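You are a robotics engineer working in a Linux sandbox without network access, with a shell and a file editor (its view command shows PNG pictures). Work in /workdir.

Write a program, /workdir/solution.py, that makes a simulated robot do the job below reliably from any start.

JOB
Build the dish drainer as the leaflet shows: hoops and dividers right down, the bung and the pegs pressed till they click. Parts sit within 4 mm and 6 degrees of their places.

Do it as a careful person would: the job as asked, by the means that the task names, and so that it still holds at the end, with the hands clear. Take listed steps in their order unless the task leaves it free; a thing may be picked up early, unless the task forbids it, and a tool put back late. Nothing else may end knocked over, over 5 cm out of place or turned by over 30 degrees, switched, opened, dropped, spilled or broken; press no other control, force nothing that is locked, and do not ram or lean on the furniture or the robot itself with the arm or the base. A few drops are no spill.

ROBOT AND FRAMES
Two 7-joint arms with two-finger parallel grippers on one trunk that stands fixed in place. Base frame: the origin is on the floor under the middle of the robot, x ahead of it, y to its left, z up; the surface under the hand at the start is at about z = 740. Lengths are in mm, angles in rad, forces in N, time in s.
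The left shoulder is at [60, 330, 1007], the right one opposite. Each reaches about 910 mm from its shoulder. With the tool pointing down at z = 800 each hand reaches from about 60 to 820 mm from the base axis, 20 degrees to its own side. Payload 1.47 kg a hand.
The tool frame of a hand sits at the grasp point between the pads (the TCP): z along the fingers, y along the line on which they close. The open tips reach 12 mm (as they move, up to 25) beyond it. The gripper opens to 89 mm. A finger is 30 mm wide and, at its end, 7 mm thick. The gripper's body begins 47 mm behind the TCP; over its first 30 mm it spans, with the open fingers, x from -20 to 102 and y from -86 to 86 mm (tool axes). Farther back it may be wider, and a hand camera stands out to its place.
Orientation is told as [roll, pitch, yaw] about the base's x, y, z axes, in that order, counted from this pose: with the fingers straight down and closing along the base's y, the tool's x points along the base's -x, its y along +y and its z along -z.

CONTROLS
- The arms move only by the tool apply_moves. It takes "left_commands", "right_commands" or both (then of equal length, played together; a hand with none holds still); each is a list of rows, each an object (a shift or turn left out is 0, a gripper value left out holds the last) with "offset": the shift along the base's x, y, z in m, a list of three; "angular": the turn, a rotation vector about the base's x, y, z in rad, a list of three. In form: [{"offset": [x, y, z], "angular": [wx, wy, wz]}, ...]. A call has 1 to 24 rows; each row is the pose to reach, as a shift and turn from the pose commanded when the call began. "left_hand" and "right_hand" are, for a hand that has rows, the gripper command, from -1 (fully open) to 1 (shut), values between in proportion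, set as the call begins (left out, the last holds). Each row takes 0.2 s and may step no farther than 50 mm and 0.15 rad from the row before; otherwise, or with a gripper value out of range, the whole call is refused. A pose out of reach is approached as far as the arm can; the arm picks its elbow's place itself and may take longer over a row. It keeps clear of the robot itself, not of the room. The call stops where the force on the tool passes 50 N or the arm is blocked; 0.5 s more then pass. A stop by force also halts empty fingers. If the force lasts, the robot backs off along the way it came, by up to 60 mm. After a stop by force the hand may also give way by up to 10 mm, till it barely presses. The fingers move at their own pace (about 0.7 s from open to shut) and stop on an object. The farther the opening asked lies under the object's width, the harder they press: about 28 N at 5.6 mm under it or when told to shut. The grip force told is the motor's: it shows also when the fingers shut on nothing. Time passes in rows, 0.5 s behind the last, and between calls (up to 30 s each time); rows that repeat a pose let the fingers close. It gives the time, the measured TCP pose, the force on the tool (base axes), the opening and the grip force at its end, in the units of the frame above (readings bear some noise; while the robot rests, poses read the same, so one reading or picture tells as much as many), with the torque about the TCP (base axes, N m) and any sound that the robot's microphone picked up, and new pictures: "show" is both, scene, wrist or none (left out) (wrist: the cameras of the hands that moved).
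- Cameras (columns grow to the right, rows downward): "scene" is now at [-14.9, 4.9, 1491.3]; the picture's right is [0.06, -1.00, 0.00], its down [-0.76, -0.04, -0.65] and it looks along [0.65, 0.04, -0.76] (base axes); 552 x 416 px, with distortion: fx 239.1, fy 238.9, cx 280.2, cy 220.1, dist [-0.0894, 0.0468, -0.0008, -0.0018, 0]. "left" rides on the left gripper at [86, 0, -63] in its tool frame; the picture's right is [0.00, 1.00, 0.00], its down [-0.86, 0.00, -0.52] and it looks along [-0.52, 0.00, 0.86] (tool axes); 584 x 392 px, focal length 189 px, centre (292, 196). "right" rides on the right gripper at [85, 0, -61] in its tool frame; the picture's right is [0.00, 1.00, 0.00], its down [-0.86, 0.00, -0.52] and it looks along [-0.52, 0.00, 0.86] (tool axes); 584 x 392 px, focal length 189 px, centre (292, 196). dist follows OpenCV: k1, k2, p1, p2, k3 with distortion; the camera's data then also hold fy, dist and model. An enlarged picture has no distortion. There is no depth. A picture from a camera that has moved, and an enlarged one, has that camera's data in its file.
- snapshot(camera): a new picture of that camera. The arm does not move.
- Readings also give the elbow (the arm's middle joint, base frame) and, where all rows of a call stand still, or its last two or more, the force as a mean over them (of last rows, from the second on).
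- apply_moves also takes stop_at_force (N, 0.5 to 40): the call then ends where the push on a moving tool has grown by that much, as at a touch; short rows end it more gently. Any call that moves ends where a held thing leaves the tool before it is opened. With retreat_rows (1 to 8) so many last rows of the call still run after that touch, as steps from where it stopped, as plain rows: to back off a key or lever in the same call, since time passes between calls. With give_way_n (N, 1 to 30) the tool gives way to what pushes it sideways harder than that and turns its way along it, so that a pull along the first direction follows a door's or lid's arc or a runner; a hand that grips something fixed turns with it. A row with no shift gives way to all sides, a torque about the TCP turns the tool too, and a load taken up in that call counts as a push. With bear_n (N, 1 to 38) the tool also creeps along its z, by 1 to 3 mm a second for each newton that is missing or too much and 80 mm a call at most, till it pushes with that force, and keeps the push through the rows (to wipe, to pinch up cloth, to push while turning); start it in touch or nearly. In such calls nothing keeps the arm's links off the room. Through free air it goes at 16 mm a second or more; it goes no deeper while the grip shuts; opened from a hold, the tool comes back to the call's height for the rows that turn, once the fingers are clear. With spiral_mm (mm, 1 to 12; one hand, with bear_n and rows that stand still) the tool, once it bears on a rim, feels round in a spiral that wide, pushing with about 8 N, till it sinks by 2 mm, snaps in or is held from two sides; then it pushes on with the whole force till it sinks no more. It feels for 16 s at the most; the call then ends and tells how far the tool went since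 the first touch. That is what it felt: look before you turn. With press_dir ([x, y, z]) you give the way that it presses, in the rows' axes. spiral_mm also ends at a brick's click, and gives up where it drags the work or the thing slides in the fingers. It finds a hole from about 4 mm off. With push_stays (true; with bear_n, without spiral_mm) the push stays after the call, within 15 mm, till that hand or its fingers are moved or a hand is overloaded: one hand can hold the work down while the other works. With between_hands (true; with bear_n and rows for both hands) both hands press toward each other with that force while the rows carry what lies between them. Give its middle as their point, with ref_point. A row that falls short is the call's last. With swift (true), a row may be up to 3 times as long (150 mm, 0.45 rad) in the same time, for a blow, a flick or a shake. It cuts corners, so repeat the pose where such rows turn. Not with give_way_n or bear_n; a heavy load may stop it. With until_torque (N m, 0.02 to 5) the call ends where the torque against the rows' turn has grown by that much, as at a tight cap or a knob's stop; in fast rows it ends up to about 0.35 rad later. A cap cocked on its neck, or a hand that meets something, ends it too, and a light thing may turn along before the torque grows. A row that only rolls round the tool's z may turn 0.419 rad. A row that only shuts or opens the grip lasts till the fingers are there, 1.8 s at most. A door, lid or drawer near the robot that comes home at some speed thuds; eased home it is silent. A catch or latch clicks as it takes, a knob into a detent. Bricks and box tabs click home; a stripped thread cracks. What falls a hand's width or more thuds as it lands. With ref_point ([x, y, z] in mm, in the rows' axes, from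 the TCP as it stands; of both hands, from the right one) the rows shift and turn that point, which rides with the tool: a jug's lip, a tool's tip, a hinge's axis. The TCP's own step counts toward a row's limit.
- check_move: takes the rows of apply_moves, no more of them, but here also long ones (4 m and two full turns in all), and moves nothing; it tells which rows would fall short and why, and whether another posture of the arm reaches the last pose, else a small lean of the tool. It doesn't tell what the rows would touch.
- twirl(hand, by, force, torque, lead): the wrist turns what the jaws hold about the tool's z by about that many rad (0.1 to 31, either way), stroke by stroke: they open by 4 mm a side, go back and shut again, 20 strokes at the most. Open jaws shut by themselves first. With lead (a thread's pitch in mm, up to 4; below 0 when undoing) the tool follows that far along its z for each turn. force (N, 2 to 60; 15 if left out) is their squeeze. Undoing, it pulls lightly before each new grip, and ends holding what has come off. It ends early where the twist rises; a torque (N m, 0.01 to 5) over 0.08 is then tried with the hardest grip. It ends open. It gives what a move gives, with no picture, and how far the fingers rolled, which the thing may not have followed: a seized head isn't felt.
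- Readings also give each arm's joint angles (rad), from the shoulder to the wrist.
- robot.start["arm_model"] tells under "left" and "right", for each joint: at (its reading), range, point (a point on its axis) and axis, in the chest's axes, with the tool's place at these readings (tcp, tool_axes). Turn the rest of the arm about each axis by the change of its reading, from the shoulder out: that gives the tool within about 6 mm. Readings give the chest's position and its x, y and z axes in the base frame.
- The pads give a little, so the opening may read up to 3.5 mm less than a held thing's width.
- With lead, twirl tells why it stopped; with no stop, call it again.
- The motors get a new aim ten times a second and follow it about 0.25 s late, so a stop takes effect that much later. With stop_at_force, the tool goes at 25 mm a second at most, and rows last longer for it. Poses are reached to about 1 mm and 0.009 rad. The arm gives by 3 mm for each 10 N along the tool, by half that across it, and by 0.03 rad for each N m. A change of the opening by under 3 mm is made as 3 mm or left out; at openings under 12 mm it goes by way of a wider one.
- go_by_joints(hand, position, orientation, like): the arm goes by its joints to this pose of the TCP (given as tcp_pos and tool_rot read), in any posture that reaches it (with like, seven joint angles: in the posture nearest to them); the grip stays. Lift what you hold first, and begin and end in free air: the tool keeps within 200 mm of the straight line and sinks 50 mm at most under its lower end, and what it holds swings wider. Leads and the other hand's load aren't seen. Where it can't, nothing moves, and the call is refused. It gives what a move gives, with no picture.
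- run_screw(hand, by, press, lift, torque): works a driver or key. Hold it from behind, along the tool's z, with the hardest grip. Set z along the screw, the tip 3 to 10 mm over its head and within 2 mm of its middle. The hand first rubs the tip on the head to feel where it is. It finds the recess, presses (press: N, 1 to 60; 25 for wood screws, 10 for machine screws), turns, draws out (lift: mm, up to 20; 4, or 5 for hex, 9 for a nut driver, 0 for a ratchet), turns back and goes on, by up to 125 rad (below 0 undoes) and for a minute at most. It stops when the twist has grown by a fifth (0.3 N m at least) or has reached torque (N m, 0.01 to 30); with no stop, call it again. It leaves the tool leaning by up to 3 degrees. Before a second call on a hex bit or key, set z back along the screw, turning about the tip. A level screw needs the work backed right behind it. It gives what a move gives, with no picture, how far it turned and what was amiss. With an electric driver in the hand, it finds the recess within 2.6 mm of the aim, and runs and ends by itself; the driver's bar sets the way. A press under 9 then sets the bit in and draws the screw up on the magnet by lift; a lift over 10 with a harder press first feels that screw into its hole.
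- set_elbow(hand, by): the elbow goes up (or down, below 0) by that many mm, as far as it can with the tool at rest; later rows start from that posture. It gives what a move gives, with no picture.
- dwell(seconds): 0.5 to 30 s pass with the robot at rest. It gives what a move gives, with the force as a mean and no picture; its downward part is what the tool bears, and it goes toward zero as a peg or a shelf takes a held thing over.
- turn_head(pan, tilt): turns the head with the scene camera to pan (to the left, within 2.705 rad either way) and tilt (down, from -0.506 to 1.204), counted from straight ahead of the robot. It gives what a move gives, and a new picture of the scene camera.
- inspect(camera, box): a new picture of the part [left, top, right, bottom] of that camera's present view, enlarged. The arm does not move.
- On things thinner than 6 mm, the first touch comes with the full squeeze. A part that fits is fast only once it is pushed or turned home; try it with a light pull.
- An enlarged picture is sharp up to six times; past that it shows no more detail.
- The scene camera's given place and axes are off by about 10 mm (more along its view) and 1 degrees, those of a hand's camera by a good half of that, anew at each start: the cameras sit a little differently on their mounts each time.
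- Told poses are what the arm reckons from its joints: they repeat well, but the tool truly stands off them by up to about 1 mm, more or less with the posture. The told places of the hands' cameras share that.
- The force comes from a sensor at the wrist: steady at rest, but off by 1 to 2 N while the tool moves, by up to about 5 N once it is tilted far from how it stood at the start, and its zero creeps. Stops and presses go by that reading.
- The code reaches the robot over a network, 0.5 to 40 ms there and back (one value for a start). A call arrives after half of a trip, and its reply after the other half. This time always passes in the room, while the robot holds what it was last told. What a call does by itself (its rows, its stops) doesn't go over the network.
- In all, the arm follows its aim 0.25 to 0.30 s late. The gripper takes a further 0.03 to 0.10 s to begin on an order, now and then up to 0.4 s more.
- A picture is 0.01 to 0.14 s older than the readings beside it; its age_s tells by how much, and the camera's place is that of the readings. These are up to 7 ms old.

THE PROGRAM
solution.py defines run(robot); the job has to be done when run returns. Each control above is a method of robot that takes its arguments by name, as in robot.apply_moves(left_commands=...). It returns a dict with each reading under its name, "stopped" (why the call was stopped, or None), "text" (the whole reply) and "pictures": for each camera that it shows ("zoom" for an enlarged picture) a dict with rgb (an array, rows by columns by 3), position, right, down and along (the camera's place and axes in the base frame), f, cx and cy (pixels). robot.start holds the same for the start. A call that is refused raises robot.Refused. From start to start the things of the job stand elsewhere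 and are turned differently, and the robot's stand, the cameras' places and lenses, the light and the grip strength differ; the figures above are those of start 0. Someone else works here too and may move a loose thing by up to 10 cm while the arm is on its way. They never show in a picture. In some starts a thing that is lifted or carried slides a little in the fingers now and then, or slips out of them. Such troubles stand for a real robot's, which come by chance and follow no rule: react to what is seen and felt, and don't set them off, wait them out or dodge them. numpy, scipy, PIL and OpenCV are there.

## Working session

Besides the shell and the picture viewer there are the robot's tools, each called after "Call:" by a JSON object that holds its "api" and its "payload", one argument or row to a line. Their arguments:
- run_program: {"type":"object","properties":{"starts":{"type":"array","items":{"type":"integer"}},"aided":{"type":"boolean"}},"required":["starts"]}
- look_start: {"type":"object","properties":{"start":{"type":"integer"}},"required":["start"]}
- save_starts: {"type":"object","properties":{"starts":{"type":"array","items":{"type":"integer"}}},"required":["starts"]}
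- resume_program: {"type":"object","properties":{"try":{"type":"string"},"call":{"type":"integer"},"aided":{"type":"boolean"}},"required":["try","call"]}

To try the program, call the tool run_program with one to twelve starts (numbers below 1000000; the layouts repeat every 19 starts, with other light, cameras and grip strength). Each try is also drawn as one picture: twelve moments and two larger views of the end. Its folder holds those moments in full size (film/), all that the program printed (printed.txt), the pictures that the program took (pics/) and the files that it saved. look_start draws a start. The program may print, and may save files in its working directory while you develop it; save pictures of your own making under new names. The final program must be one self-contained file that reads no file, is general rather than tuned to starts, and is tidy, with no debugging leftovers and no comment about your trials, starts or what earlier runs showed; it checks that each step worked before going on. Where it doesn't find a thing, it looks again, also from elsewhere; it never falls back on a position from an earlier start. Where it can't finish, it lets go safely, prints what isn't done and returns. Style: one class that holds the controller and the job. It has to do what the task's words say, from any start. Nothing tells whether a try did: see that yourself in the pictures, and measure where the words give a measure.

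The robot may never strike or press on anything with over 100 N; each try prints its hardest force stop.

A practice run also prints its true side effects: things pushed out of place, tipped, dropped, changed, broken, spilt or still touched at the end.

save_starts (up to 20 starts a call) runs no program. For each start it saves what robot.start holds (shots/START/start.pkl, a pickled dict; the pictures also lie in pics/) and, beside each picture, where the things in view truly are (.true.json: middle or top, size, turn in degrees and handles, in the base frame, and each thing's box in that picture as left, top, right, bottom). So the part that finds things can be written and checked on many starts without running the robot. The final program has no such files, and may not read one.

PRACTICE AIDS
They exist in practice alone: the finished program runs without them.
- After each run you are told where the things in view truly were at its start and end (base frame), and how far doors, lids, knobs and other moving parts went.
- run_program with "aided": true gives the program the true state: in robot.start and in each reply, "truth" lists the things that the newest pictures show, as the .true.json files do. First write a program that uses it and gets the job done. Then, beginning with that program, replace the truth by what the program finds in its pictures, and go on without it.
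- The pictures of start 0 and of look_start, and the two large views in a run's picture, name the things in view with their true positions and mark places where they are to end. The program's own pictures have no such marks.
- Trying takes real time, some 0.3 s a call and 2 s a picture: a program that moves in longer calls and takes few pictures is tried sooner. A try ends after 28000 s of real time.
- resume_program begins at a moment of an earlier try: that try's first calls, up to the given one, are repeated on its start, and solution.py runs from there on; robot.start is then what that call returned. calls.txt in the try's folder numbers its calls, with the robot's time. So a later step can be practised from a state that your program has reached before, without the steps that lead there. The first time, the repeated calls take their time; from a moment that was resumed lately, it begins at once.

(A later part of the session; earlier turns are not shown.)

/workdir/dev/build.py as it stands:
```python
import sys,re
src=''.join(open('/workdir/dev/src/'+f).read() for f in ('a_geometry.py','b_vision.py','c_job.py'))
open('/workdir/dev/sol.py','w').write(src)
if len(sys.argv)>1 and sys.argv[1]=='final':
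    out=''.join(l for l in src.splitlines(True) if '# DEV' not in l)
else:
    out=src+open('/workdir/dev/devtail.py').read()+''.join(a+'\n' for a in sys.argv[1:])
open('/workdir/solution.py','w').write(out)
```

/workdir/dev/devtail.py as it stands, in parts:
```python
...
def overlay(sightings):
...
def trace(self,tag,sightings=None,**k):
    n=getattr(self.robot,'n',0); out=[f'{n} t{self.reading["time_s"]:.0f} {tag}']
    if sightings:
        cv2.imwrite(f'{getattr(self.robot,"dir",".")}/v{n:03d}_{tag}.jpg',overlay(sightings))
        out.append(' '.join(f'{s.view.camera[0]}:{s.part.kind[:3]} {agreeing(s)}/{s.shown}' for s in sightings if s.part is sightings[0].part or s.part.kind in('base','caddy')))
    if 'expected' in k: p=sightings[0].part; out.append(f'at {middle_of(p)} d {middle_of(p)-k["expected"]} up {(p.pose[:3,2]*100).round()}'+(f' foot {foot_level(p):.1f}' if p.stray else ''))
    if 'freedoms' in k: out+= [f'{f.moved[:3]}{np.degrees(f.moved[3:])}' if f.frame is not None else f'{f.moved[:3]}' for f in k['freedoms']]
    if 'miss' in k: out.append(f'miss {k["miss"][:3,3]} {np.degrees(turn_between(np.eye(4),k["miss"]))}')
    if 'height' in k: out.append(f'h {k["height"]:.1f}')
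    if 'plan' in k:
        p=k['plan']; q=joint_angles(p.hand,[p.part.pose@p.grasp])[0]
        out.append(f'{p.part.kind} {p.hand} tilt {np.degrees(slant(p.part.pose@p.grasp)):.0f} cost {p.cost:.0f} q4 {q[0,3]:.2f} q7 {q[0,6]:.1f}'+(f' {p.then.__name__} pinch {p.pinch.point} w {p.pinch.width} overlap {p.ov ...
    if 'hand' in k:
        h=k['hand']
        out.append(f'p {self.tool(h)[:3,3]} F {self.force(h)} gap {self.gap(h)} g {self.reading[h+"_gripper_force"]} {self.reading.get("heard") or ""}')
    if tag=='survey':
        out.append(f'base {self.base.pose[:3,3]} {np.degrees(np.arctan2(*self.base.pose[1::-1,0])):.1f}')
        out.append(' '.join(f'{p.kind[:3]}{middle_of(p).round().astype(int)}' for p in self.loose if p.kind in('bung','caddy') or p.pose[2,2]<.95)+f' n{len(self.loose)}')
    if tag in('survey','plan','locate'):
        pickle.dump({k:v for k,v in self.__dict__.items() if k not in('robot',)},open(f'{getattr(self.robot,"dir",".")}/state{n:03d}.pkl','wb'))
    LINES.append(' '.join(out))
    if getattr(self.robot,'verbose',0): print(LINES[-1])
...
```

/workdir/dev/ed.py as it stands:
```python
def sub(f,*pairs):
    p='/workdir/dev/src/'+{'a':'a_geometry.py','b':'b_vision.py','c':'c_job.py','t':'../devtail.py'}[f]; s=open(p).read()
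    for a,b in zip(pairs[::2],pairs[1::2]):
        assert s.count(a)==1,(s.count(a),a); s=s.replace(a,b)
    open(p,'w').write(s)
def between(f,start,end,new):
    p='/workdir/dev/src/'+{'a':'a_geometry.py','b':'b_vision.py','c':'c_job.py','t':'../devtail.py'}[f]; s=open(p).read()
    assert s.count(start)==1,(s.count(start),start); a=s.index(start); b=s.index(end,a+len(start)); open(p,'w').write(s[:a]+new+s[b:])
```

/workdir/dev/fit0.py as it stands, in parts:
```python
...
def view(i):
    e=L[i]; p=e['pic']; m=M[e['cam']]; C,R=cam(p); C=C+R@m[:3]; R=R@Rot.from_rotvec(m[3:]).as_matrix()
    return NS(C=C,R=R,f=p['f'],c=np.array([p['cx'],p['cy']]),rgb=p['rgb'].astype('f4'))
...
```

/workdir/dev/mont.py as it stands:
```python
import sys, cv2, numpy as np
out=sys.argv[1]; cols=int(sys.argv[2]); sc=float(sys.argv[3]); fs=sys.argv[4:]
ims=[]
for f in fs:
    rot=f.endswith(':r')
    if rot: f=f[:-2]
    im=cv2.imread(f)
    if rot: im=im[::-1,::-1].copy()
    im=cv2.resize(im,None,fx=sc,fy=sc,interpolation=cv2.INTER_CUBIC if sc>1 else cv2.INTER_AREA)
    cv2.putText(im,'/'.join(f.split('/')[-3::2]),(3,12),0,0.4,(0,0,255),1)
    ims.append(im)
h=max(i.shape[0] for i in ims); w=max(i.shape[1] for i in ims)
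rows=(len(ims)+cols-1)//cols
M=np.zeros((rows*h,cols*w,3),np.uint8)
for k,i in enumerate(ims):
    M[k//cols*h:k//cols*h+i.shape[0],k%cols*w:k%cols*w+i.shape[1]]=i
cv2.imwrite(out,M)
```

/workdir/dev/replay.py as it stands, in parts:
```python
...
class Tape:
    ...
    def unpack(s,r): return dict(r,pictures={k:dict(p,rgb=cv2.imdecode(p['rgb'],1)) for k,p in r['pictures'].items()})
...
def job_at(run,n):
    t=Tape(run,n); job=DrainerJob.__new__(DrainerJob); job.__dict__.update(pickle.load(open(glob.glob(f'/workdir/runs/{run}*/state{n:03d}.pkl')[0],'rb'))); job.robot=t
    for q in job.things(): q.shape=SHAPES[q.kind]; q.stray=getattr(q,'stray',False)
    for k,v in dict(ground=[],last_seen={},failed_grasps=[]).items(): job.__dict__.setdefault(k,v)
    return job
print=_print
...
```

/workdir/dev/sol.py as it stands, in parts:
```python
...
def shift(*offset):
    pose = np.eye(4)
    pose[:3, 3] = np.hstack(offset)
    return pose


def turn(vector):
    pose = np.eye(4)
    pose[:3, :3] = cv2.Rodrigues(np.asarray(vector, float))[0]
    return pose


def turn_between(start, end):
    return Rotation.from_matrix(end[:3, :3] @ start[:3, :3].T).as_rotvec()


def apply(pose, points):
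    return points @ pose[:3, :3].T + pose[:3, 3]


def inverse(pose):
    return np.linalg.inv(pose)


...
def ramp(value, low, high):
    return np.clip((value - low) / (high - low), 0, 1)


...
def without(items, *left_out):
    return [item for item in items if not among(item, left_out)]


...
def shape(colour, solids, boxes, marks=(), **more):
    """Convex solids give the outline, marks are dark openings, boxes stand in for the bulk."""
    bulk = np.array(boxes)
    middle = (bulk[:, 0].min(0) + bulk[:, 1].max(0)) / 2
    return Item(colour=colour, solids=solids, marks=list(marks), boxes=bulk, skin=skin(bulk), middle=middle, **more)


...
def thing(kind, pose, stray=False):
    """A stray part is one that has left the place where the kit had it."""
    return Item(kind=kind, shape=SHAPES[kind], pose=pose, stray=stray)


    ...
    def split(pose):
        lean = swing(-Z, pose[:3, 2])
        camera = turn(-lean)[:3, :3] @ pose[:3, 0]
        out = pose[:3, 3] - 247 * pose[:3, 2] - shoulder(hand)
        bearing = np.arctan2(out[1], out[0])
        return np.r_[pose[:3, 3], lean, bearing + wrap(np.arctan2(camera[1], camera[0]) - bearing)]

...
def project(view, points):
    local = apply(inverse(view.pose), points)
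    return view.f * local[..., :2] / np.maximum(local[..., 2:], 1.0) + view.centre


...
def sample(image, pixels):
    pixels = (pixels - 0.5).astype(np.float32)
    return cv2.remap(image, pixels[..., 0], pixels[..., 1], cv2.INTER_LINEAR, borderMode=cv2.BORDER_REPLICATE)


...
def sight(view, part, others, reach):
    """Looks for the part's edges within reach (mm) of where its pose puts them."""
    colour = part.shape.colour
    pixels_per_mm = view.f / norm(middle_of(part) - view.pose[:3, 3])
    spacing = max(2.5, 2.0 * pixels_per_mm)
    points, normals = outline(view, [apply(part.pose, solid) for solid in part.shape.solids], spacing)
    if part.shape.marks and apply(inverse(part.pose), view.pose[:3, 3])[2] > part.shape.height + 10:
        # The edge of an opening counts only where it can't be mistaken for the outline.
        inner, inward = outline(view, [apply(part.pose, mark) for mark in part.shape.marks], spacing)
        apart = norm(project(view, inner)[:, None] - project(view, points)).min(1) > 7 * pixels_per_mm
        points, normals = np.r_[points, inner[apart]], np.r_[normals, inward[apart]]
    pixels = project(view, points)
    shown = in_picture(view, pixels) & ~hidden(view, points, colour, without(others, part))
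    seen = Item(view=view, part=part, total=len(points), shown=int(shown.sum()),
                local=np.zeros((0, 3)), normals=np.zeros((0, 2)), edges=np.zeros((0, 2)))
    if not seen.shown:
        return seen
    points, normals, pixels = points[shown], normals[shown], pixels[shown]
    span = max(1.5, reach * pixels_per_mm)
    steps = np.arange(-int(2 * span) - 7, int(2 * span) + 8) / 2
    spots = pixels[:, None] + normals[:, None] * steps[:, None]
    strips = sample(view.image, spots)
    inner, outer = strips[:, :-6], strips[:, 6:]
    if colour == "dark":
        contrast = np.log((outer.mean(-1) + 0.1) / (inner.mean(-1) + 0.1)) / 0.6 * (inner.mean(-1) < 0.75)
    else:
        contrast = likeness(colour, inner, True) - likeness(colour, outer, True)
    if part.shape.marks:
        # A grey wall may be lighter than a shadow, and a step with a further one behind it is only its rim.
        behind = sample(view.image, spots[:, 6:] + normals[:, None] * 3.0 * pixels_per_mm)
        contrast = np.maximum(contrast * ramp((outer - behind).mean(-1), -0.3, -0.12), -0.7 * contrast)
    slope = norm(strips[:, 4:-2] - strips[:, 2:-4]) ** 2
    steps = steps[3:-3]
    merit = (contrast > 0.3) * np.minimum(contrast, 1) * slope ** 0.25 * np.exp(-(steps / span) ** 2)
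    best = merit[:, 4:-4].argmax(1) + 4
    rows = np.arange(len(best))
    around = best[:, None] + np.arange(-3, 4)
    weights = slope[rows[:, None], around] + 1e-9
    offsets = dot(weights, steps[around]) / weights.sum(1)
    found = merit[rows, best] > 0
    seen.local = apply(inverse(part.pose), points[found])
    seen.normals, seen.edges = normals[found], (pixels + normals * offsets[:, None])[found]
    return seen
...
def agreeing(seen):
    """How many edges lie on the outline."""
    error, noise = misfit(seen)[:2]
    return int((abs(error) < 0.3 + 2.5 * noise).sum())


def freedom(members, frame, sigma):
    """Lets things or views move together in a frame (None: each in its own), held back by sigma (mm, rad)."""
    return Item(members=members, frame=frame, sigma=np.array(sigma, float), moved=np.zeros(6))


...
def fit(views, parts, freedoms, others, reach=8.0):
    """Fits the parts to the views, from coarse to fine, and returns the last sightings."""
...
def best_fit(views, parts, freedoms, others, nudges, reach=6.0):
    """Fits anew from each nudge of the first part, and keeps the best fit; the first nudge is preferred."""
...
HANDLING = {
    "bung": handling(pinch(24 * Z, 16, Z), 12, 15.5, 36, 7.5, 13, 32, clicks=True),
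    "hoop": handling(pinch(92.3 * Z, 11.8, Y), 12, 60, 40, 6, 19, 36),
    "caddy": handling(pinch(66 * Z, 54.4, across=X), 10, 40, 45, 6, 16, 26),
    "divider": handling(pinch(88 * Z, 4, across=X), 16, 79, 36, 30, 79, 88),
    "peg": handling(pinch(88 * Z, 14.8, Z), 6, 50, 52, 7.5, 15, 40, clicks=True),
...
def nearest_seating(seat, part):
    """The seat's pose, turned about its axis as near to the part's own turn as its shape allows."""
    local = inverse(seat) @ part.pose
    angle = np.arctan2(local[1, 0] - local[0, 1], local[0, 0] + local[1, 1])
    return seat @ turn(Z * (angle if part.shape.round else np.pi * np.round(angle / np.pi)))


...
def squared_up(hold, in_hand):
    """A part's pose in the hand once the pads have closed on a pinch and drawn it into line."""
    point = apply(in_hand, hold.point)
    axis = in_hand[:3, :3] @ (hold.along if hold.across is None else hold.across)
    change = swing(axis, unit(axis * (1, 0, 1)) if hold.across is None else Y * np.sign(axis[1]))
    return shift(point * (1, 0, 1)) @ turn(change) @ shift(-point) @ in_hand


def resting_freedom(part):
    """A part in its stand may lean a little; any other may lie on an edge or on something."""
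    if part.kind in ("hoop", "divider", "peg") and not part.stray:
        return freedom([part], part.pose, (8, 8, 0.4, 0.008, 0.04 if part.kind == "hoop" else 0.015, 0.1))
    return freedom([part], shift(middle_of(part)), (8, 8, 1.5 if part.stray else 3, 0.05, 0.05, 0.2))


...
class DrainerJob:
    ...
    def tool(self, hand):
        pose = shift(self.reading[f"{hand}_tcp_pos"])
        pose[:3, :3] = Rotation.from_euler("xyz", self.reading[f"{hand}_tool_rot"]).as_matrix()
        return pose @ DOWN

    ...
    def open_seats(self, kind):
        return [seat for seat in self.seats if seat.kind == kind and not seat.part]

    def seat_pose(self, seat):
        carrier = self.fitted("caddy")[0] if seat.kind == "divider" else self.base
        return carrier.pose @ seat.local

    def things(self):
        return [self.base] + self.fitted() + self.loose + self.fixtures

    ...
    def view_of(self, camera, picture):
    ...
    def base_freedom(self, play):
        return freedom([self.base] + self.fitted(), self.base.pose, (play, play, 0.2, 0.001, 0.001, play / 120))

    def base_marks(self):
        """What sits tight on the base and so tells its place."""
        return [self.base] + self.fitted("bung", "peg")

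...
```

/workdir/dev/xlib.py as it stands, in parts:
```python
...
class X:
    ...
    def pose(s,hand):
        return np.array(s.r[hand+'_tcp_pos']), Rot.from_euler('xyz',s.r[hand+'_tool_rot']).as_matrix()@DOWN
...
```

View /tmp/m.png

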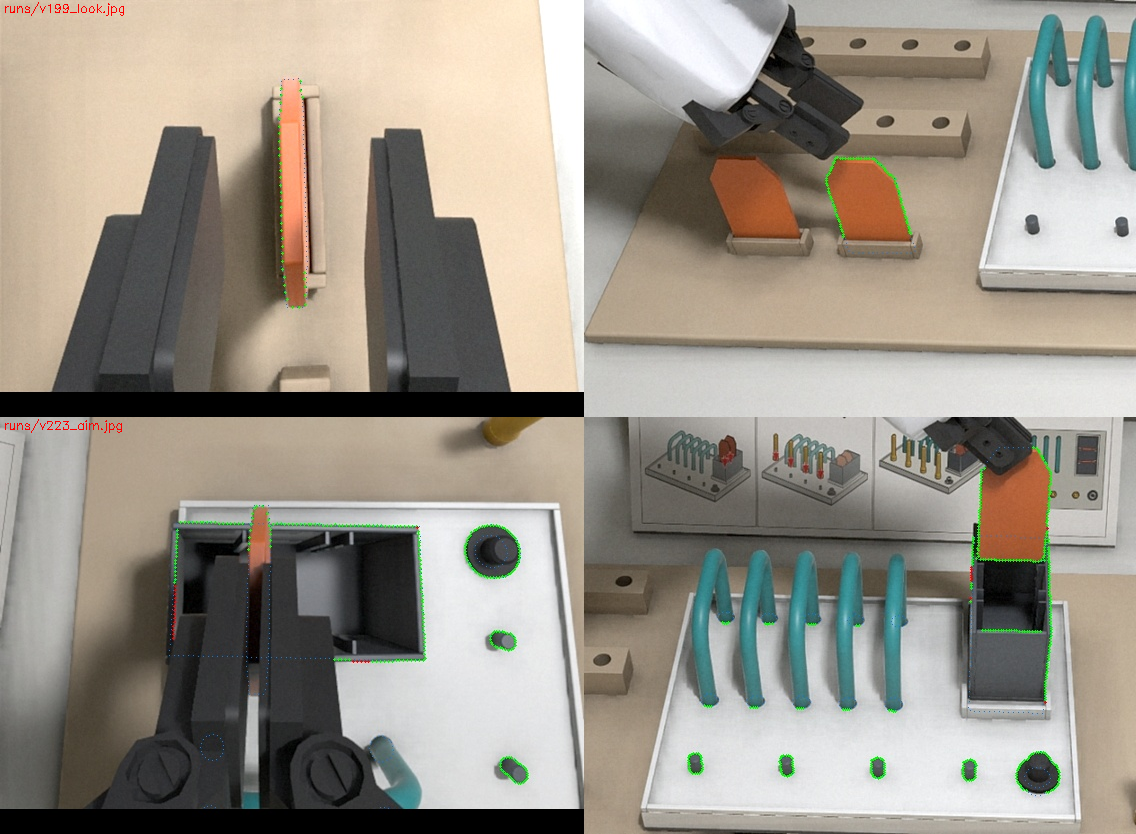

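```bash
cd /workdir && python3 dev/build.py && for r in 016_start39 016_start44 016_start45 016_start38 016_start43 016_start46; do echo $r; grep -h "plan caddy" -A6 runs/$r/trace.txt | grep -E "plan|aim" | sed 's/\[ */[/g; s/  */ /g' | cut -c1-200; done; python3 dev/t_aim.py 016_start39 170 caddy 185; cat dev/t_raw.py
```

```text
016_start39
170 t255 plan caddy right tilt 30 cost 37 q4 [0.93, 1.52] q7 [1.2 0.9]
185 t277 aim r:cad 114/119 r:bas 2/5 s:cad 89/98 s:bas 130/130 [-0.9 -0.7 0. ][-0. -0. -0.] [-1.1 0.3 0. ] miss [-4.8 0.7 7.4] [-0. -6.1 0. ]
016_start44
162 t234 plan caddy right tilt 8 cost 16 q4 [1.17, 1.07] q7 [2. 0.5]
178 t260 aim r:cad 135/160 r:bas 0/0 s:cad 87/117 s:bas 131/132 [-0.8 3.7 0.2][-0. 0. 0.] [-0.3 -2.5 1.3] miss [0.2 -0. -1. ] [-0. 0.1 -0. ]
016_start45
178 t267 plan caddy right tilt 0 cost 10 q4 [1.55, 1.04] q7 [-0. 0.4]
193 t289 aim r:cad 146/166 r:bas 0/0 s:cad 115/132 s:bas 126/126 [0.2 1.3 0.1][0. 0. 0.] [0.1 -0.9 0.6] miss [0.9 0.3 -2.3] [0. -0. 0.]
016_start38
172 t253 plan caddy right tilt 0 cost 15 q4 [1.93, 1.88] q7 [-1.8 -1.1]
187 t276 aim r:cad 149/169 r:bas 0/0 s:cad 142/178 s:bas 75/75 [1.2 1. -0. ][0. 0. -0.] [1. 0.8 -0.1] miss [-0. 0.1 -0.1] [0. 0.1 0. ]
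016_start43
164 t233 plan caddy right tilt 15 cost 22 q4 [1.72, 1.03] q7 [-0.4 1.1]
180 t257 aim r:cad 137/147 r:bas 0/0 s:cad 113/137 s:bas 12/12 [-1. -0.8 0. ][0. -0. 0.2] [1.8 -0.6 0.4] miss [0.1 -0.1 -0.2] [-0. 0. 0.]
016_start46
185 t277 aim r:cad 104/111 r:bas 0/0 s:cad 81/88 s:bas 130/130 [-0.1 -0.4  0. ][-0.  0. -0.] [-0.3  0.1  0.1] miss [0.4 0.2 2.9] [-0.   0.3 -0. ]
   part in seat [-0.2 -1.9 23.9]
import sys,pickle,glob,cv2,numpy as np
log=pickle.load(open(glob.glob(f'/workdir/runs/{sys.argv[1]}*/tape.pkl')[0],'rb'))
ims=[]
for n in sys.argv[3:]:
    im=cv2.imdecode(log[int(n)][2]['pictures']['zoom']['rgb'],1)[...,::-1]
    im=(255*(im/255.)**float(sys.argv[2])).astype('u1'); ims.append(cv2.copyMakeBorder(im,0,420-im.shape[0],0,590-im.shape[1],0))
if len(ims)%2: ims.append(ims[0]*0)
cv2.imwrite('/tmp/m.png',np.vstack([np.hstack(ims[i:i+2]) for i in range(0,len(ims),2)]))
```

```bash
cd /workdir && cat > /tmp/raw2.py <<'E'
import sys,pickle,glob,cv2,numpy as np
ims=[]
for a in sys.argv[2:]:
    r,n=a.split(':')
    log=pickle.load(open(glob.glob(f'/workdir/runs/{r}*/tape.pkl')[0],'rb'))
    im=cv2.imdecode(log[int(n)][2]['pictures']['zoom']['rgb'],1)[...,::-1]
    im=(255*(im/255.)**float(sys.argv[1])).astype('u1'); ims.append(cv2.copyMakeBorder(im,0,420-im.shape[0],0,590-im.shape[1],0))
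if len(ims)%2: ims.append(ims[0]*0)
cv2.imwrite('/tmp/m.png',np.vstack([np.hstack(ims[i:i+2]) for i in range(0,len(ims),2)]))
E
cp /tmp/raw2.py dev/t_raw2.py; grep -h " check r:cad\| check l:cad" runs/016*/trace.txt | sed 's/\[ */[/g; s/  */ /g' ; python3 dev/t_raw2.py 0.6 016_start39:184 016_start39:192 016_start44:177 016_start45:192 016_start38:186 016_start43:179 && echo ok
```

```text
195 t289 check r:cad 170/200 r:bas 0/0 s:cad 83/120 s:bas 70/70 miss [-1.3 -0.4 -0. ] [0. -0. -0.]
193 t290 check r:cad 149/206 r:bas 16/16 s:cad 66/70 s:bas 130/130 miss [-0.9 -1.4 -0.3] [-0. -0. -0.2]
189 t269 check r:cad 184/201 r:bas 0/0 s:cad 84/91 s:bas 12/12 miss [-0.6 -0.2 -0. ] [-0. -0. 0.]
188 t274 check r:cad 149/203 r:bas 10/10 s:cad 139/146 s:bas 131/132 miss [0.8 -1.2 -0.1] [-0. -0. -0.1]
201 t301 check r:cad 190/200 r:bas 9/9 s:cad 121/138 s:bas 125/126 miss [-0.2 0.8 -0.1] [-0. 0. -0.5]
ok
```

View /tmp/m.png

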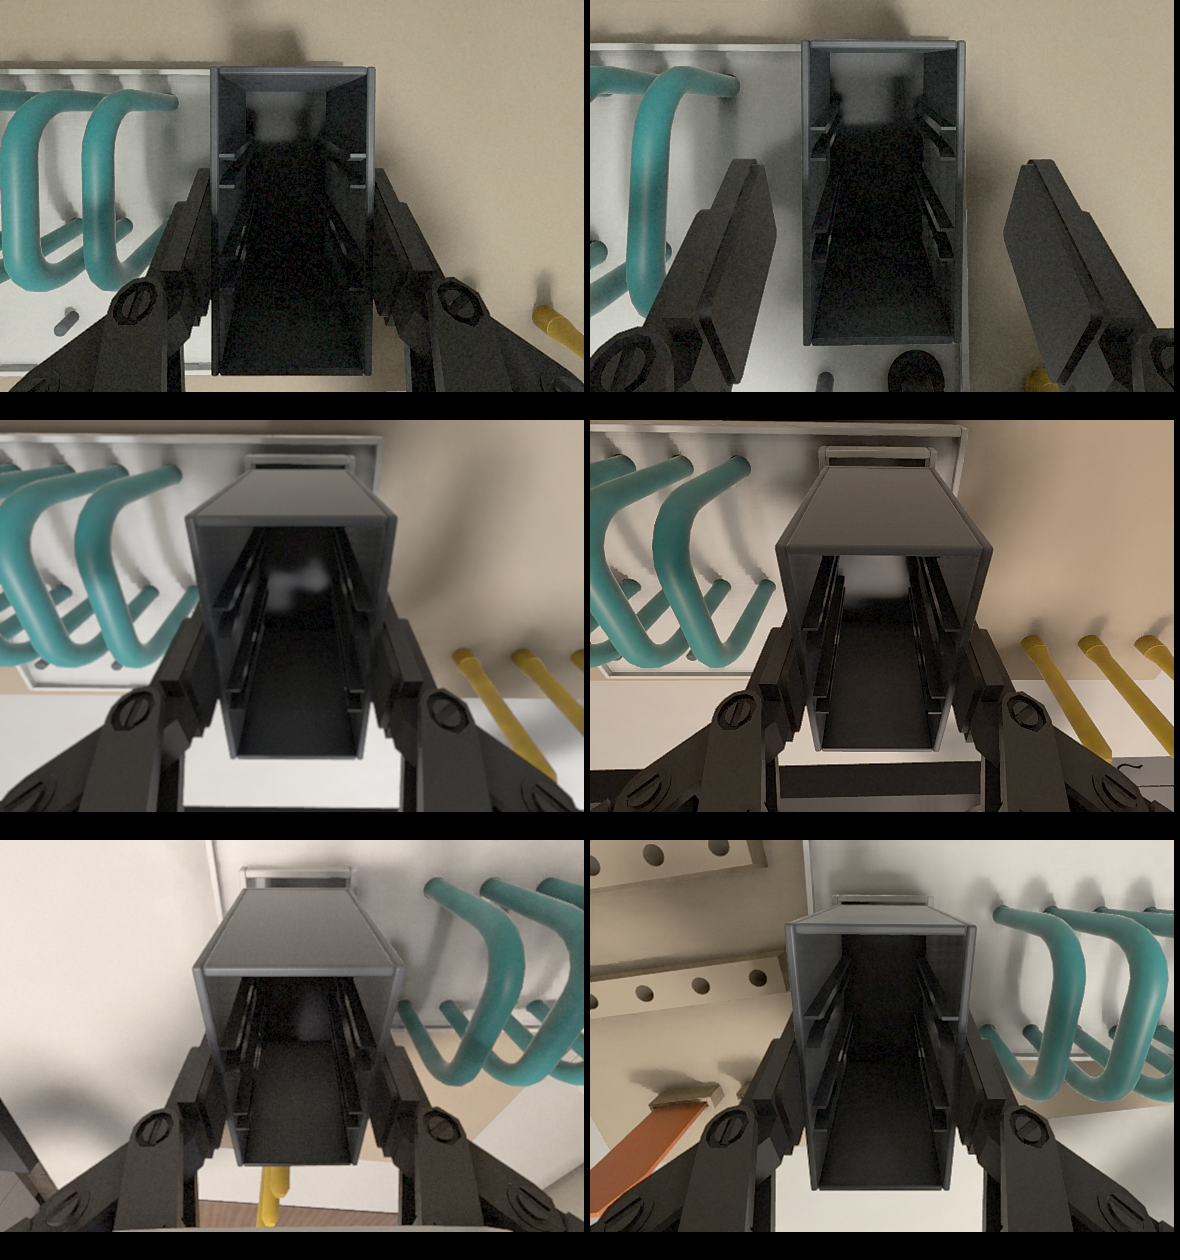

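```bash
cd /workdir && cat > dev/t_cadset.py <<'E'
# collects caddy views (look, aim, check, divider aims) from tapes
exec(open('/workdir/dev/replay.py').read().split("if __name__")[0])
cases=[]
for d in sorted(glob.glob('/workdir/runs/01[0-6]_*')):
    run=os.path.basename(d)
    if not os.path.exists(d+'/trace.txt'): continue
    L=[l.split() for l in open(d+'/trace.txt')]; L=[w for w in L if len(w)>3 and w[0].isdigit()]
    pl=[k for k,w in enumerate(L) if w[2]=='plan' and w[3]=='caddy']
    if not pl: continue
    k=pl[0]; n0=int(L[k][0]); hand=L[k][4]
    ev={}
    for w in L[k:]:
        if w[2] in('look','grip','aim','check') and w[2] not in ev: ev[w[2]]=int(w[0])
    if len(ev)<4 or not os.path.exists(d+f'/state{n0:03d}.pkl'): print('skip',run,ev); continue
    j=job_at(run,n0); t=j.robot; t.verbose=0
    def reading(n):
        while t.log[n][0]=='inspect': n-=1
        return t.unpack(t.log[n][2])
    def views_at(n):
        j.reading=reading(n); return [j.view_of(t.log[m][1]['camera'],t.unpack(t.log[m][2])['pictures']['zoom']) for m in (n-1,n)]
    part=[p for p in j.loose if p.kind=='caddy'][0]
    views=views_at(ev['look']); play=freedom(views[1:],None,(2,2,2,1e-4,1e-4,1e-4))
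    fit(views,[part],[resting_freedom(part),play],j.things())
    cases.append(copy.deepcopy(Item(run=run,tag='look',views=views_at(ev['look']),pose=part.pose,others=without(j.things(),part),base=j.base)))
    j.reading=reading(ev['grip']); j.loose=without(j.loose,part); hold=HANDLING['caddy'].pinch
    in_hand=squared_up(hold,inverse(j.tool(hand))@part.pose)
    views=views_at(ev['aim']); part.pose=j.tool(hand)@in_hand
    fit(views,j.base_marks(),[j.base_freedom(2.0),freedom(views[1:],None,(.7,.7,.7,1e-4,1e-4,1e-4))],j.things()+[part],6.)
    cases.append(copy.deepcopy(Item(run=run,tag='aim',views=views,pose=part.pose,others=j.things(),base=j.base,pads=j.tool(hand)@shift(apply(in_hand,hold.point)))))
    views=views_at(ev['check']); seat=j.open_seats('caddy')[0]; part.pose=nearest_seating(j.seat_pose(seat),part)
    fit(views,j.base_marks(),[j.base_freedom(2.0),freedom(views[1:],None,(.7,.7,.7,1e-4,1e-4,1e-4))],j.things()+[part],6.)
    part.pose=nearest_seating(j.seat_pose(seat),part)
    cases.append(copy.deepcopy(Item(run=run,tag='check',views=views,pose=part.pose,others=j.things(),base=j.base)))
    print(run,ev)
pickle.dump(cases,open('/tmp/cadset.pkl','wb'))
E
python3 dev/t_cadset.py; ls -la /tmp/cadset.pkl
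```

```text
014_start23 {'look': 163, 'grip': 166, 'aim': 171, 'check': 179}
015_start23 {'look': 167, 'grip': 170, 'aim': 175, 'check': 183}
skip 015_start28 {'look': 167}
016_start38 {'look': 179, 'grip': 182, 'aim': 187, 'check': 195}
016_start39 {'look': 177, 'grip': 180, 'aim': 185, 'check': 193}
016_start43 {'look': 171, 'grip': 174, 'aim': 180, 'check': 189}
016_start44 {'look': 169, 'grip': 172, 'aim': 178, 'check': 188}
016_start45 {'look': 185, 'grip': 188, 'aim': 193, 'check': 201}
-rw-r--r-- 1 agent agent 122683421 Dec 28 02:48 /tmp/cadset.pkl
```

```bash
cd /workdir && cat > dev/t_cad.py <<'E'
exec(open('/workdir/dev/replay.py').read().split("if __name__")[0])
cases=pickle.load(open('/tmp/cadset.pkl','rb'))
tags=sys.argv[1].split(',')
for k,c in enumerate(cases):
    if c.tag not in tags: continue
    part=thing('caddy',c.pose); play=freedom(c.views[1:],None,(.7,.7,.7,1e-4,1e-4,1e-4))
    out=[]
    if c.tag=='aim':
        pads=c.pads
        fr=[freedom([part],pads,(3,.4,3,1e-4,.03,1e-4))]
        slides=[shift(x,0,z)@turn(Y*a) for x,z,a in product((0,-8,8),(0,8),(0,-.12,.12))]
        nud=[pads@s@inverse(pads) for s in slides]
    else:
        fr=[freedom([part],c.pose,(4,4,4,.06,.06,.04))]
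        nud=[c.pose@s@inverse(c.pose) for s in [np.eye(4)]+[shift(0,y*s,6.5)@turn(X*s*.125) for s in(-1,1) for y in (3,12)]+[shift(x*s,0,6.5)@turn(-Y*s*.24) for s in(-1,1) for x in (5,)]+[shift(13*Z)]]
    for ns in (nud[:1],nud):
        part.pose=c.pose
        best_fit(c.views,[part],fr,c.others,ns)
        S=fit(c.views,[part],fr,c.others,2.5)
        e=inverse(c.pose)@part.pose
        out.append(f'{e[:3,3]} {np.degrees(turn_between(np.eye(4),e))} '+' '.join(f'{agreeing(s)}/{s.shown}' for s in S))
    cv2.imwrite(f'/tmp/v/c{k}.jpg',overlay(S))
    print(k,c.run[4:],c.tag,' | '.join(out).replace('  ',' '))
E
time python3 dev/t_cad.py look,aim,check
```

```text
0 start23 look [-0.7 -0.4 0.8] [0. 0.5 0.1] 211/228 243/247 | [-0.7 -0.4 0.8] [0. 0.5 0.1] 211/228 243/247
1 start23 aim [-0.4 -0.9 1.2] [-0. -0. -0.] 113/156 117/130 | [-0.4 -0.9 1.2] [-0. -0. -0.] 112/156 116/130
2 start23 check [-0.1 1. -0.2] [-0.1 -0.  0.1] 186/198 113/120 | [-0.1 1. -0.2] [-0.1 -0.  0.1] 186/198 113/120
3 start23 look [-0.8 -0.1 0.4] [0. 0.5 0.1] 214/228 242/247 | [-0.8 -0.1 0.4] [0. 0.5 0.1] 214/228 242/247
4 start23 aim [-0.4 -0.3 1. ] [ 0.1 -0.  0. ] 123/157 122/134 | [-0.4 -0.3 1. ] [ 0.1 -0. -0. ] 123/157 123/134
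5 start23 check [ 0.4 2.9 -0.5] [ 1.1 -0.5 -0.1] 183/197 108/129 | [ 0.4 2.9 -0.5] [ 1.1 -0.5 -0.1] 183/197 108/128
6 start38 look [-0.  0.1 0.4] [0. 0. 0.] 188/230 191/194 | [-0.  0.1 0.4] [0. 0. 0.] 188/230 191/194
7 start38 aim [ 0.2 -0.  0.1] [ 0.1 0. -0. ] 149/168 141/178 | [ 0.2 -0.  0.1] [0.1 0. 0. ] 149/169 142/178
8 start38 check [-1.2 -0.4 -0.5] [-0.1 0.2 -0. ] 168/198 86/120 | [-1.2 -0.4 -0.5] [-0.1 0.2 -0. ] 168/198 85/120
9 start39 look [-0.4 -1.6 1.6] [-1.  0.4 -0.1] 200/214 65/143 | [-0.6 -1.2 2.4] [0.7 0.5 0.2] 213/215 119/140
10 start39 aim [-0.2 5.3 1.1] [ 3.7 -0. -0. ] 80/89 78/90 | [-0.2 -2.2 -2.3] [-0.3 0.  0. ] 105/112 78/88
11 start39 check [-0.9 -1.2 -3. ] [ 0.8 -0.3 -0. ] 153/207 71/71 | [ -1.3 -12.5  5.4] [-7.6 0.4 0.1] 202/205 63/65
12 start43 look [-0.  0.2 -0.3] [-0. 0. -0.] 217/230 206/206 | [-0.  0.2 -0.3] [-0. 0. -0.] 217/230 206/206
13 start43 aim [ 0.3 -0.1 0.3] [-0.1 -0. -0. ] 132/144 113/137 | [ 0.3 -0.1 0.3] [-0.1 -0. -0. ] 132/144 113/137
14 start43 check [-0.7 -0.7 -0.7] [-0.1 0.1 -0.1] 194/203 81/91 | [-0.7 -0.8 -0.7] [-0.1 0.1 -0.1] 194/203 81/91
15 start44 look [-0.1 0.1 0.9] [-0.1 0.1 0. ] 206/233 245/265 | [-0.2 0.3 0.9] [ 0.1 0.2 -0.1] 207/233 246/265
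16 start44 aim [0.1 0.4 1.3] [ 0.2 -0.  0. ] 132/159 87/116 | [0.1 0.4 1.3] [ 0.2 -0.  0. ] 132/159 87/116
17 start44 check [ 0.6 -4.6 -0.6] [-1.8 0.2 -0.1] 172/203 136/146 | [ 0.5 -4.6 -0.5] [-1.8 0.2 -0.1] 171/203 137/147
18 start45 look [-0.8 -0.6 2.4] [ 0.2 0.3 -0. ] 204/230 207/209 | [-0.8 -0.6 2.4] [ 0.2 0.3 -0. ] 204/230 207/209
19 start45 aim [-0.3 -1.  2.4] [ 0. -0. -0.] 147/166 116/131 | [-0.3 -1.  2.4] [ 0. -0. -0.] 147/166 116/131
20 start45 check [-0.  0.8 -0.3] [ 0.1 -0.2 -0.5] 191/200 120/138 | [-0.  0.8 -0.3] [ 0.1 -0.2 -0.5] 191/200 120/138
real	0m17.345s
user	0m17.202s
sys	0m0.115s
```

```bash
cd /workdir && python3 dev/mont.py /tmp/m.png 1 1.0 /tmp/v/c17.jpg /tmp/v/c18.jpg /tmp/v/c1.jpg && echo ok
```

```text
ok
```

View /tmp/m.png

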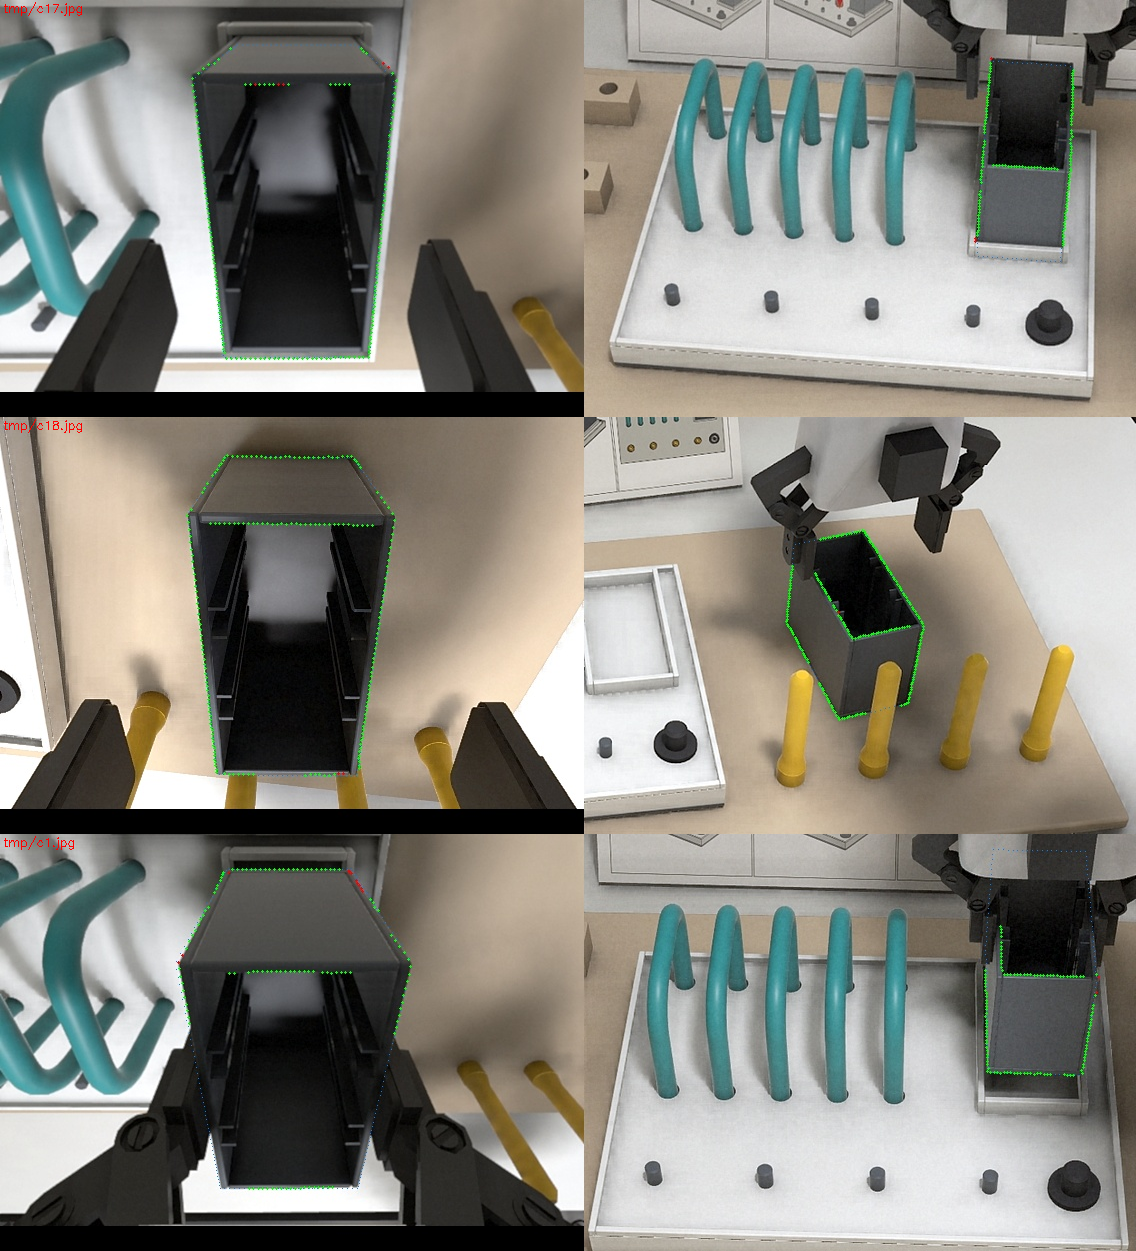

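```bash
cd /workdir/dev && cp -r src src_v019 && python3 - <<'E'
from ed import *
between('b',"    if part.shape.marks:\n        # A grey wall","    slope = ",'''    if part.shape.marks:
        # A grey wall may be lighter than a shadow. Where its rim is lit, the outline is the outer of two steps.
        across = [np.log(sample(view.image, spots + normals[:, None] * mm * pixels_per_mm).mean(-1) + 0.1)
                  for mm in (-2.5, 2.5)]
        within, beyond = (strip[:, 6:] - strip[:, :-6] for strip in across)
        rim = (1 + 2 * ramp(within, 0.2, 0.5)) * (1 - 0.8 * ramp(abs(beyond), 0.06, 0.16) * (pixels_per_mm > 2))
        contrast = np.where(outer_edge[shown, None], np.maximum(contrast, -0.7 * contrast) * rim, contrast)
''')
sub('b',"    if part.shape.marks and apply(","    count = len(points)\n    if part.shape.marks and apply(",
"    pixels = project(view, points)\n    shown =","    pixels, outer_edge = project(view, points), np.arange(len(points)) < count\n    shown =")
E
cd .. && python3 dev/build.py && python3 dev/t_cad.py look,aim,check
```

```text
0 start23 look [-0.7 -0.4 0.9] [-0.1 0.4 0.1] 182/228 243/247 | [-0.7 -0.4 0.9] [-0.1 0.4 0.1] 183/228 243/247
1 start23 aim [-0.1 0.3 -0.2] [ 1.4 -0. -0. ] 118/152 81/130 | [-0.3 -1.  1.3] [-0.1 -0. -0. ] 97/156 115/130
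2 start23 check [ 0.5 3. -1.8] [ 2.2 -0.7 -0.3] 168/196 89/128 | [-0.2 0.8 -0.1] [-0.2 0.  0.1] 153/198 112/121
3 start23 look [-0.8 -0.1 0.5] [-0.  0.5 0.1] 186/228 244/247 | [-0.8 -0.1 0.5] [-0.  0.5 0.1] 186/228 244/247
4 start23 aim [-0.4 0.7 -0.2] [ 1.2 -0. -0. ] 132/154 98/135 | [-0.4 0.8 -0.3] [ 1.2 -0. -0. ] 133/154 97/135
5 start23 check [0.4 2.2 0.1] [ 0.5 -0.5 -0.1] 155/197 115/127 | [0.4 2.2 0.2] [ 0.5 -0.5 -0.1] 151/197 115/127
6 start38 look [-0.  0.1 0.3] [ 0. 0. -0.] 196/230 192/194 | [-0.1 0.1 0.4] [ 0. 0. -0.] 196/230 192/194
7 start38 aim [ 0.2 -0.  0. ] [ 0.1 0. -0. ] 144/168 145/178 | [ 0.2 -0.  0. ] [0.1 0. 0. ] 144/168 146/179
8 start38 check [-1.4 -0.5 -0.5] [-0.1 0.3 -0.1] 176/199 96/120 | [-1.3 -0.5 -0.5] [-0.1 0.3 -0.1] 176/198 96/120
9 start39 look [-0.5 -0.9 2.2] [0.9 0.4 0.1] 212/215 116/140 | [-0.6 -1.1 2.4] [0.7 0.5 0.2] 213/215 120/140
10 start39 aim [-0.2 -2.2 -2.3] [-0.3 0.  0. ] 100/111 80/88 | [-0.2 -2.2 -2.3] [-0.3 0.  0. ] 104/111 81/88
11 start39 check [ -1.1 -11.6  4.8] [-6.8 0.2 -0. ] 203/205 63/65 | [ -1.1 -11.7  4.8] [-6.9 0.2 -0. ] 204/205 63/65
12 start43 look [-0.  0.2 -0.3] [0. 0. 0.] 218/229 206/206 | [-0.  0.2 -0.3] [0. 0. 0.] 218/229 206/206
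13 start43 aim [ 0.5 -0.2 0.3] [-0.1 -0. -0. ] 129/146 109/137 | [ 0.5 -0.2 0.4] [-0.1 -0. -0. ] 129/146 110/137
14 start43 check [-0.6 -1. -0.7] [-0.3 0.1 0.1] 198/203 79/91 | [-0.6 -1. -0.6] [-0.3 0.1 0. ] 198/203 79/91
15 start44 look [ 2.5 -0.3 -0.1] [-0.2 -2.  0. ] 195/232 247/268 | [-0.1 0.3 0.9] [ 0.1 0.1 -0.1] 207/233 247/265
16 start44 aim [0.1 0.5 1.3] [ 0.2 -0.  0. ] 121/160 89/116 | [0.1 0.5 1.3] [ 0.2 -0.  0. ] 120/160 89/116
17 start44 check [ 0.6 -4.5 -0.5] [-1.7 0.2 -0.1] 173/203 137/146 | [ 0.6 -4.4 -0.4] [-1.7 0.2 -0.1] 173/203 137/146
18 start45 look [-0.8 -0.6 2.4] [ 0.1 0.3 -0. ] 198/230 207/209 | [-0.8 -0.7 2.4] [ 0.1 0.3 -0. ] 198/230 207/209
19 start45 aim [-0.3 -1.1 2.5] [-0. -0. -0.] 131/167 116/131 | [-0.3 -1.1 2.5] [-0. -0. -0.] 131/167 116/131
20 start45 check [-0.5 1.4 -0.3] [ 2.2 0.2 -0.6] 189/201 98/137 | [-0.5 1.4 -0.3] [ 2.2 0.2 -0.6] 189/201 98/137
```

```bash
cd /workdir/dev && python3 - <<'E'
from ed import *
between('b',"        across = [np.log(","        contrast = np.where(outer_edge",'''        across = [sample(view.image, spots + normals[:, None] * mm * pixels_per_mm).mean(-1) + 0.1 for mm in (-2.5, 2.5)]
        within, beyond = (strip[:, 6:] - strip[:, :-6] for strip in across)
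        rim = (1 + 2 * ramp(within, 0.05, 0.15)) * ramp(-beyond, -BB[1], -BB[0])
''')
E
cd .. && for b in "0.12,0.3" "0.05,0.2" ; do python3 dev/build.py "BB=($b)" && python3 dev/t_cad.py look,aim,check; done
```

```text
0 start23 look [-0.7 -0.4 0.9] [-0.1 0.4 0.1] 193/228 243/247 | [-0.7 -0.4 0.9] [-0.1 0.4 0.1] 193/228 243/247
1 start23 aim [-0.1 0.4 -0.4] [ 1.4 -0. -0. ] 123/152 85/130 | [-0.  0.4 -0.4] [ 1.4 -0. -0. ] 124/152 84/130
2 start23 check [ 0.5 3. -1.8] [ 2.2 -0.6 -0.3] 169/196 87/128 | [-0.2 0.8 -0.1] [-0.2 0.  0.1] 158/198 112/121
3 start23 look [-0.8 -0.2 0.5] [-0.1 0.5 0.1] 197/228 243/247 | [-0.8 -0.2 0.5] [-0.1 0.5 0.1] 197/228 243/247
4 start23 aim [-0.4 0.8 -0.3] [ 1.2 -0. -0. ] 134/154 96/135 | [-0.4 0.8 -0.3] [ 1.2 -0. -0. ] 133/154 95/135
5 start23 check [0.5 2.3 0.1] [ 0.6 -0.5 -0.1] 165/197 116/127 | [0.5 2.2 0.1] [ 0.5 -0.5 -0.1] 165/197 117/127
6 start38 look [-0.1 0.1 0.4] [0. 0. 0.] 207/230 192/194 | [-0.1 0.1 0.4] [0. 0. 0.] 207/230 192/194
7 start38 aim [ 0.2 -0.1 0. ] [ 0.1 0. -0. ] 148/168 144/178 | [ 0.2 -0.1 0. ] [ 0.1 0. -0. ] 150/169 143/178
8 start38 check [-1.3 -0.4 -0.5] [-0.1 0.2 -0. ] 181/199 96/120 | [-1.3 -0.4 -0.5] [-0.1 0.2 -0. ] 181/199 95/120
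9 start39 look [-0.6 -1.8 2. ] [-1.  0.5 -0. ] 209/214 69/143 | [-0.6 -1.1 2.4] [0.8 0.5 0.2] 213/215 119/140
10 start39 aim [-0.1 5.6 1.4] [ 3.9 -0. -0. ] 80/88 81/90 | [ 0.5 4.7 -9.7] [-1.2 0.  0. ] 93/116 97/98
11 start39 check [-2. -6.5 0.4] [-3.6 1.3 0.6] 175/207 55/67 | [ -1.3 -12.4  5.3] [-7.5 0.4 0.1] 204/205 63/65
12 start43 look [-0.  0.2 -0.3] [0. 0. 0.] 224/230 206/206 | [-0.  0.2 -0.3] [0. 0. 0.] 223/230 206/206
13 start43 aim [ 0.4 -0.1 0.3] [-0. -0. -0.] 132/145 112/137 | [ 0.4 -0.1 0.3] [-0.1 -0. -0. ] 133/146 112/137
14 start43 check [-0.6 -0.8 -0.7] [-0.2 0.1 -0. ] 198/203 79/91 | [-0.6 -0.8 -0.7] [-0.2 0.1 -0. ] 198/203 79/91
15 start44 look [0. 0.3 0.9] [ 0.1 0. -0.1] 208/233 243/265 | [0. 0.3 0.9] [ 0.1 0. -0.1] 208/233 243/265
16 start44 aim [0.1 0.4 1.3] [ 0.2 -0.  0. ] 133/159 89/116 | [0.1 0.4 1.3] [ 0.2 -0.  0. ] 133/159 89/116
17 start44 check [ 0.5 -4.7 -0.6] [-1.8 0.2 -0.1] 176/204 136/147 | [ 0.6 -4.6 -0.5] [-1.8 0.2 -0.1] 166/203 136/147
18 start45 look [-0.8 -0.7 2.4] [ 0.1 0.3 -0. ] 203/230 207/209 | [-0.8 -0.7 2.4] [ 0.1 0.3 -0. ] 203/230 207/209
19 start45 aim [-0.3 -1.1 2.5] [-0. -0. -0.] 132/167 115/131 | [-0.3 -1.1 2.5] [-0. -0. -0.] 132/167 114/131
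20 start45 check [-0.4 1.4 -0.3] [ 2.2 0.1 -0.6] 192/201 99/137 | [-0.5 1.4 -0.3] [ 2.2 0.1 -0.6] 192/201 99/137
0 start23 look [-0.7 -0.4 0.9] [-0.1 0.4 0.1] 193/228 243/247 | [-0.7 -0.4 0.9] [-0.1 0.4 0.1] 193/228 243/247
1 start23 aim [-0.1 0.4 -0.4] [ 1.4 -0. -0. ] 123/152 85/130 | [-0.  0.4 -0.4] [ 1.4 -0. -0. ] 124/152 82/130
2 start23 check [ 1.1 3.3 -2. ] [ 2.4 -1.2 -0.4] 166/196 91/129 | [-0.2 0.8 -0.1] [-0.2 0.1 0.1] 159/198 111/121
3 start23 look [-0.8 -0.2 0.5] [-0.1 0.5 0.1] 197/228 243/247 | [-0.8 -0.2 0.5] [-0.1 0.5 0.1] 197/228 243/247
4 start23 aim [-0.4 0.8 -0.3] [ 1.2 -0. -0. ] 132/153 95/135 | [-0.4 0.8 -0.3] [ 1.2 -0. -0. ] 133/154 97/135
5 start23 check [0.5 2.3 0.1] [ 0.6 -0.5 -0.1] 164/197 116/127 | [0.5 2.2 0.1] [ 0.5 -0.6 -0.1] 164/197 116/127
6 start38 look [-0.1 0.1 0.4] [0. 0. 0.] 207/230 192/194 | [-0.1 0.1 0.4] [0. 0. 0.] 207/230 192/194
7 start38 aim [ 0.2 -0.1 0. ] [ 0.1 0. -0. ] 149/169 143/178 | [ 0.2 -0.1 0. ] [ 0.1 0. -0. ] 149/169 144/178
8 start38 check [-1.3 -0.4 -0.5] [-0.1 0.2 -0. ] 181/199 95/120 | [-1.3 -0.4 -0.5] [-0.1 0.2 -0. ] 181/199 95/120
9 start39 look [-0.6 -1.8 2. ] [-1.  0.5 -0. ] 209/214 69/143 | [-0.6 -1.1 2.4] [0.8 0.5 0.2] 213/215 120/140
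10 start39 aim [-0.1 5.3 1.2] [ 3.7 -0. -0. ] 82/89 81/90 | [ 0.5 4.7 -9.7] [-1.2 0.  0. ] 87/114 97/98
11 start39 check [-2. -6.5 0.4] [-3.6 1.3 0.7] 173/206 54/67 | [ -1.3 -12.4  5.3] [-7.5 0.4 0.1] 204/205 63/65
12 start43 look [-0.  0.2 -0.3] [0. 0. 0.] 224/230 206/206 | [-0.  0.2 -0.3] [0. 0. 0.] 223/230 206/206
13 start43 aim [ 0.4 -0.1 0.3] [-0.1 -0. -0. ] 131/146 113/137 | [ 0.4 -0.1 0.3] [-0.1 -0. -0. ] 131/146 113/137
14 start43 check [-0.6 -0.9 -0.7] [-0.3 0.  0. ] 196/203 79/91 | [-0.6 -0.9 -0.7] [-0.3 0.  0. ] 196/203 79/91
15 start44 look [0. 0.3 0.9] [ 0.1 0. -0.1] 208/233 237/265 | [0. 0.3 0.9] [ 0.1 0. -0.1] 208/233 236/265
16 start44 aim [0.1 0.5 1.4] [ 0.2 -0.  0. ] 134/160 89/116 | [0.1 0.5 1.4] [ 0.2 -0.  0. ] 134/160 88/116
17 start44 check [ 0.6 -4.6 -0.5] [-1.7 0.2 -0.1] 168/203 132/147 | [ 0.6 -4.6 -0.5] [-1.7 0.2 -0.1] 162/203 132/147
18 start45 look [-0.8 -0.7 2.4] [ 0.1 0.3 -0. ] 201/230 207/209 | [-0.8 -0.7 2.4] [ 0.1 0.3 -0. ] 202/230 207/209
19 start45 aim [-0.3 -1.  2.4] [-0. -0. -0.] 131/167 114/131 | [-0.3 -1.1 2.4] [-0. -0. -0.] 131/167 114/131
20 start45 check [-0.5 1.4 -0.3] [ 2.2 0.2 -0.6] 191/201 98/136 | [-0.5 1.4 -0.2] [ 2.2 0.2 -0.6] 191/201 98/136
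```

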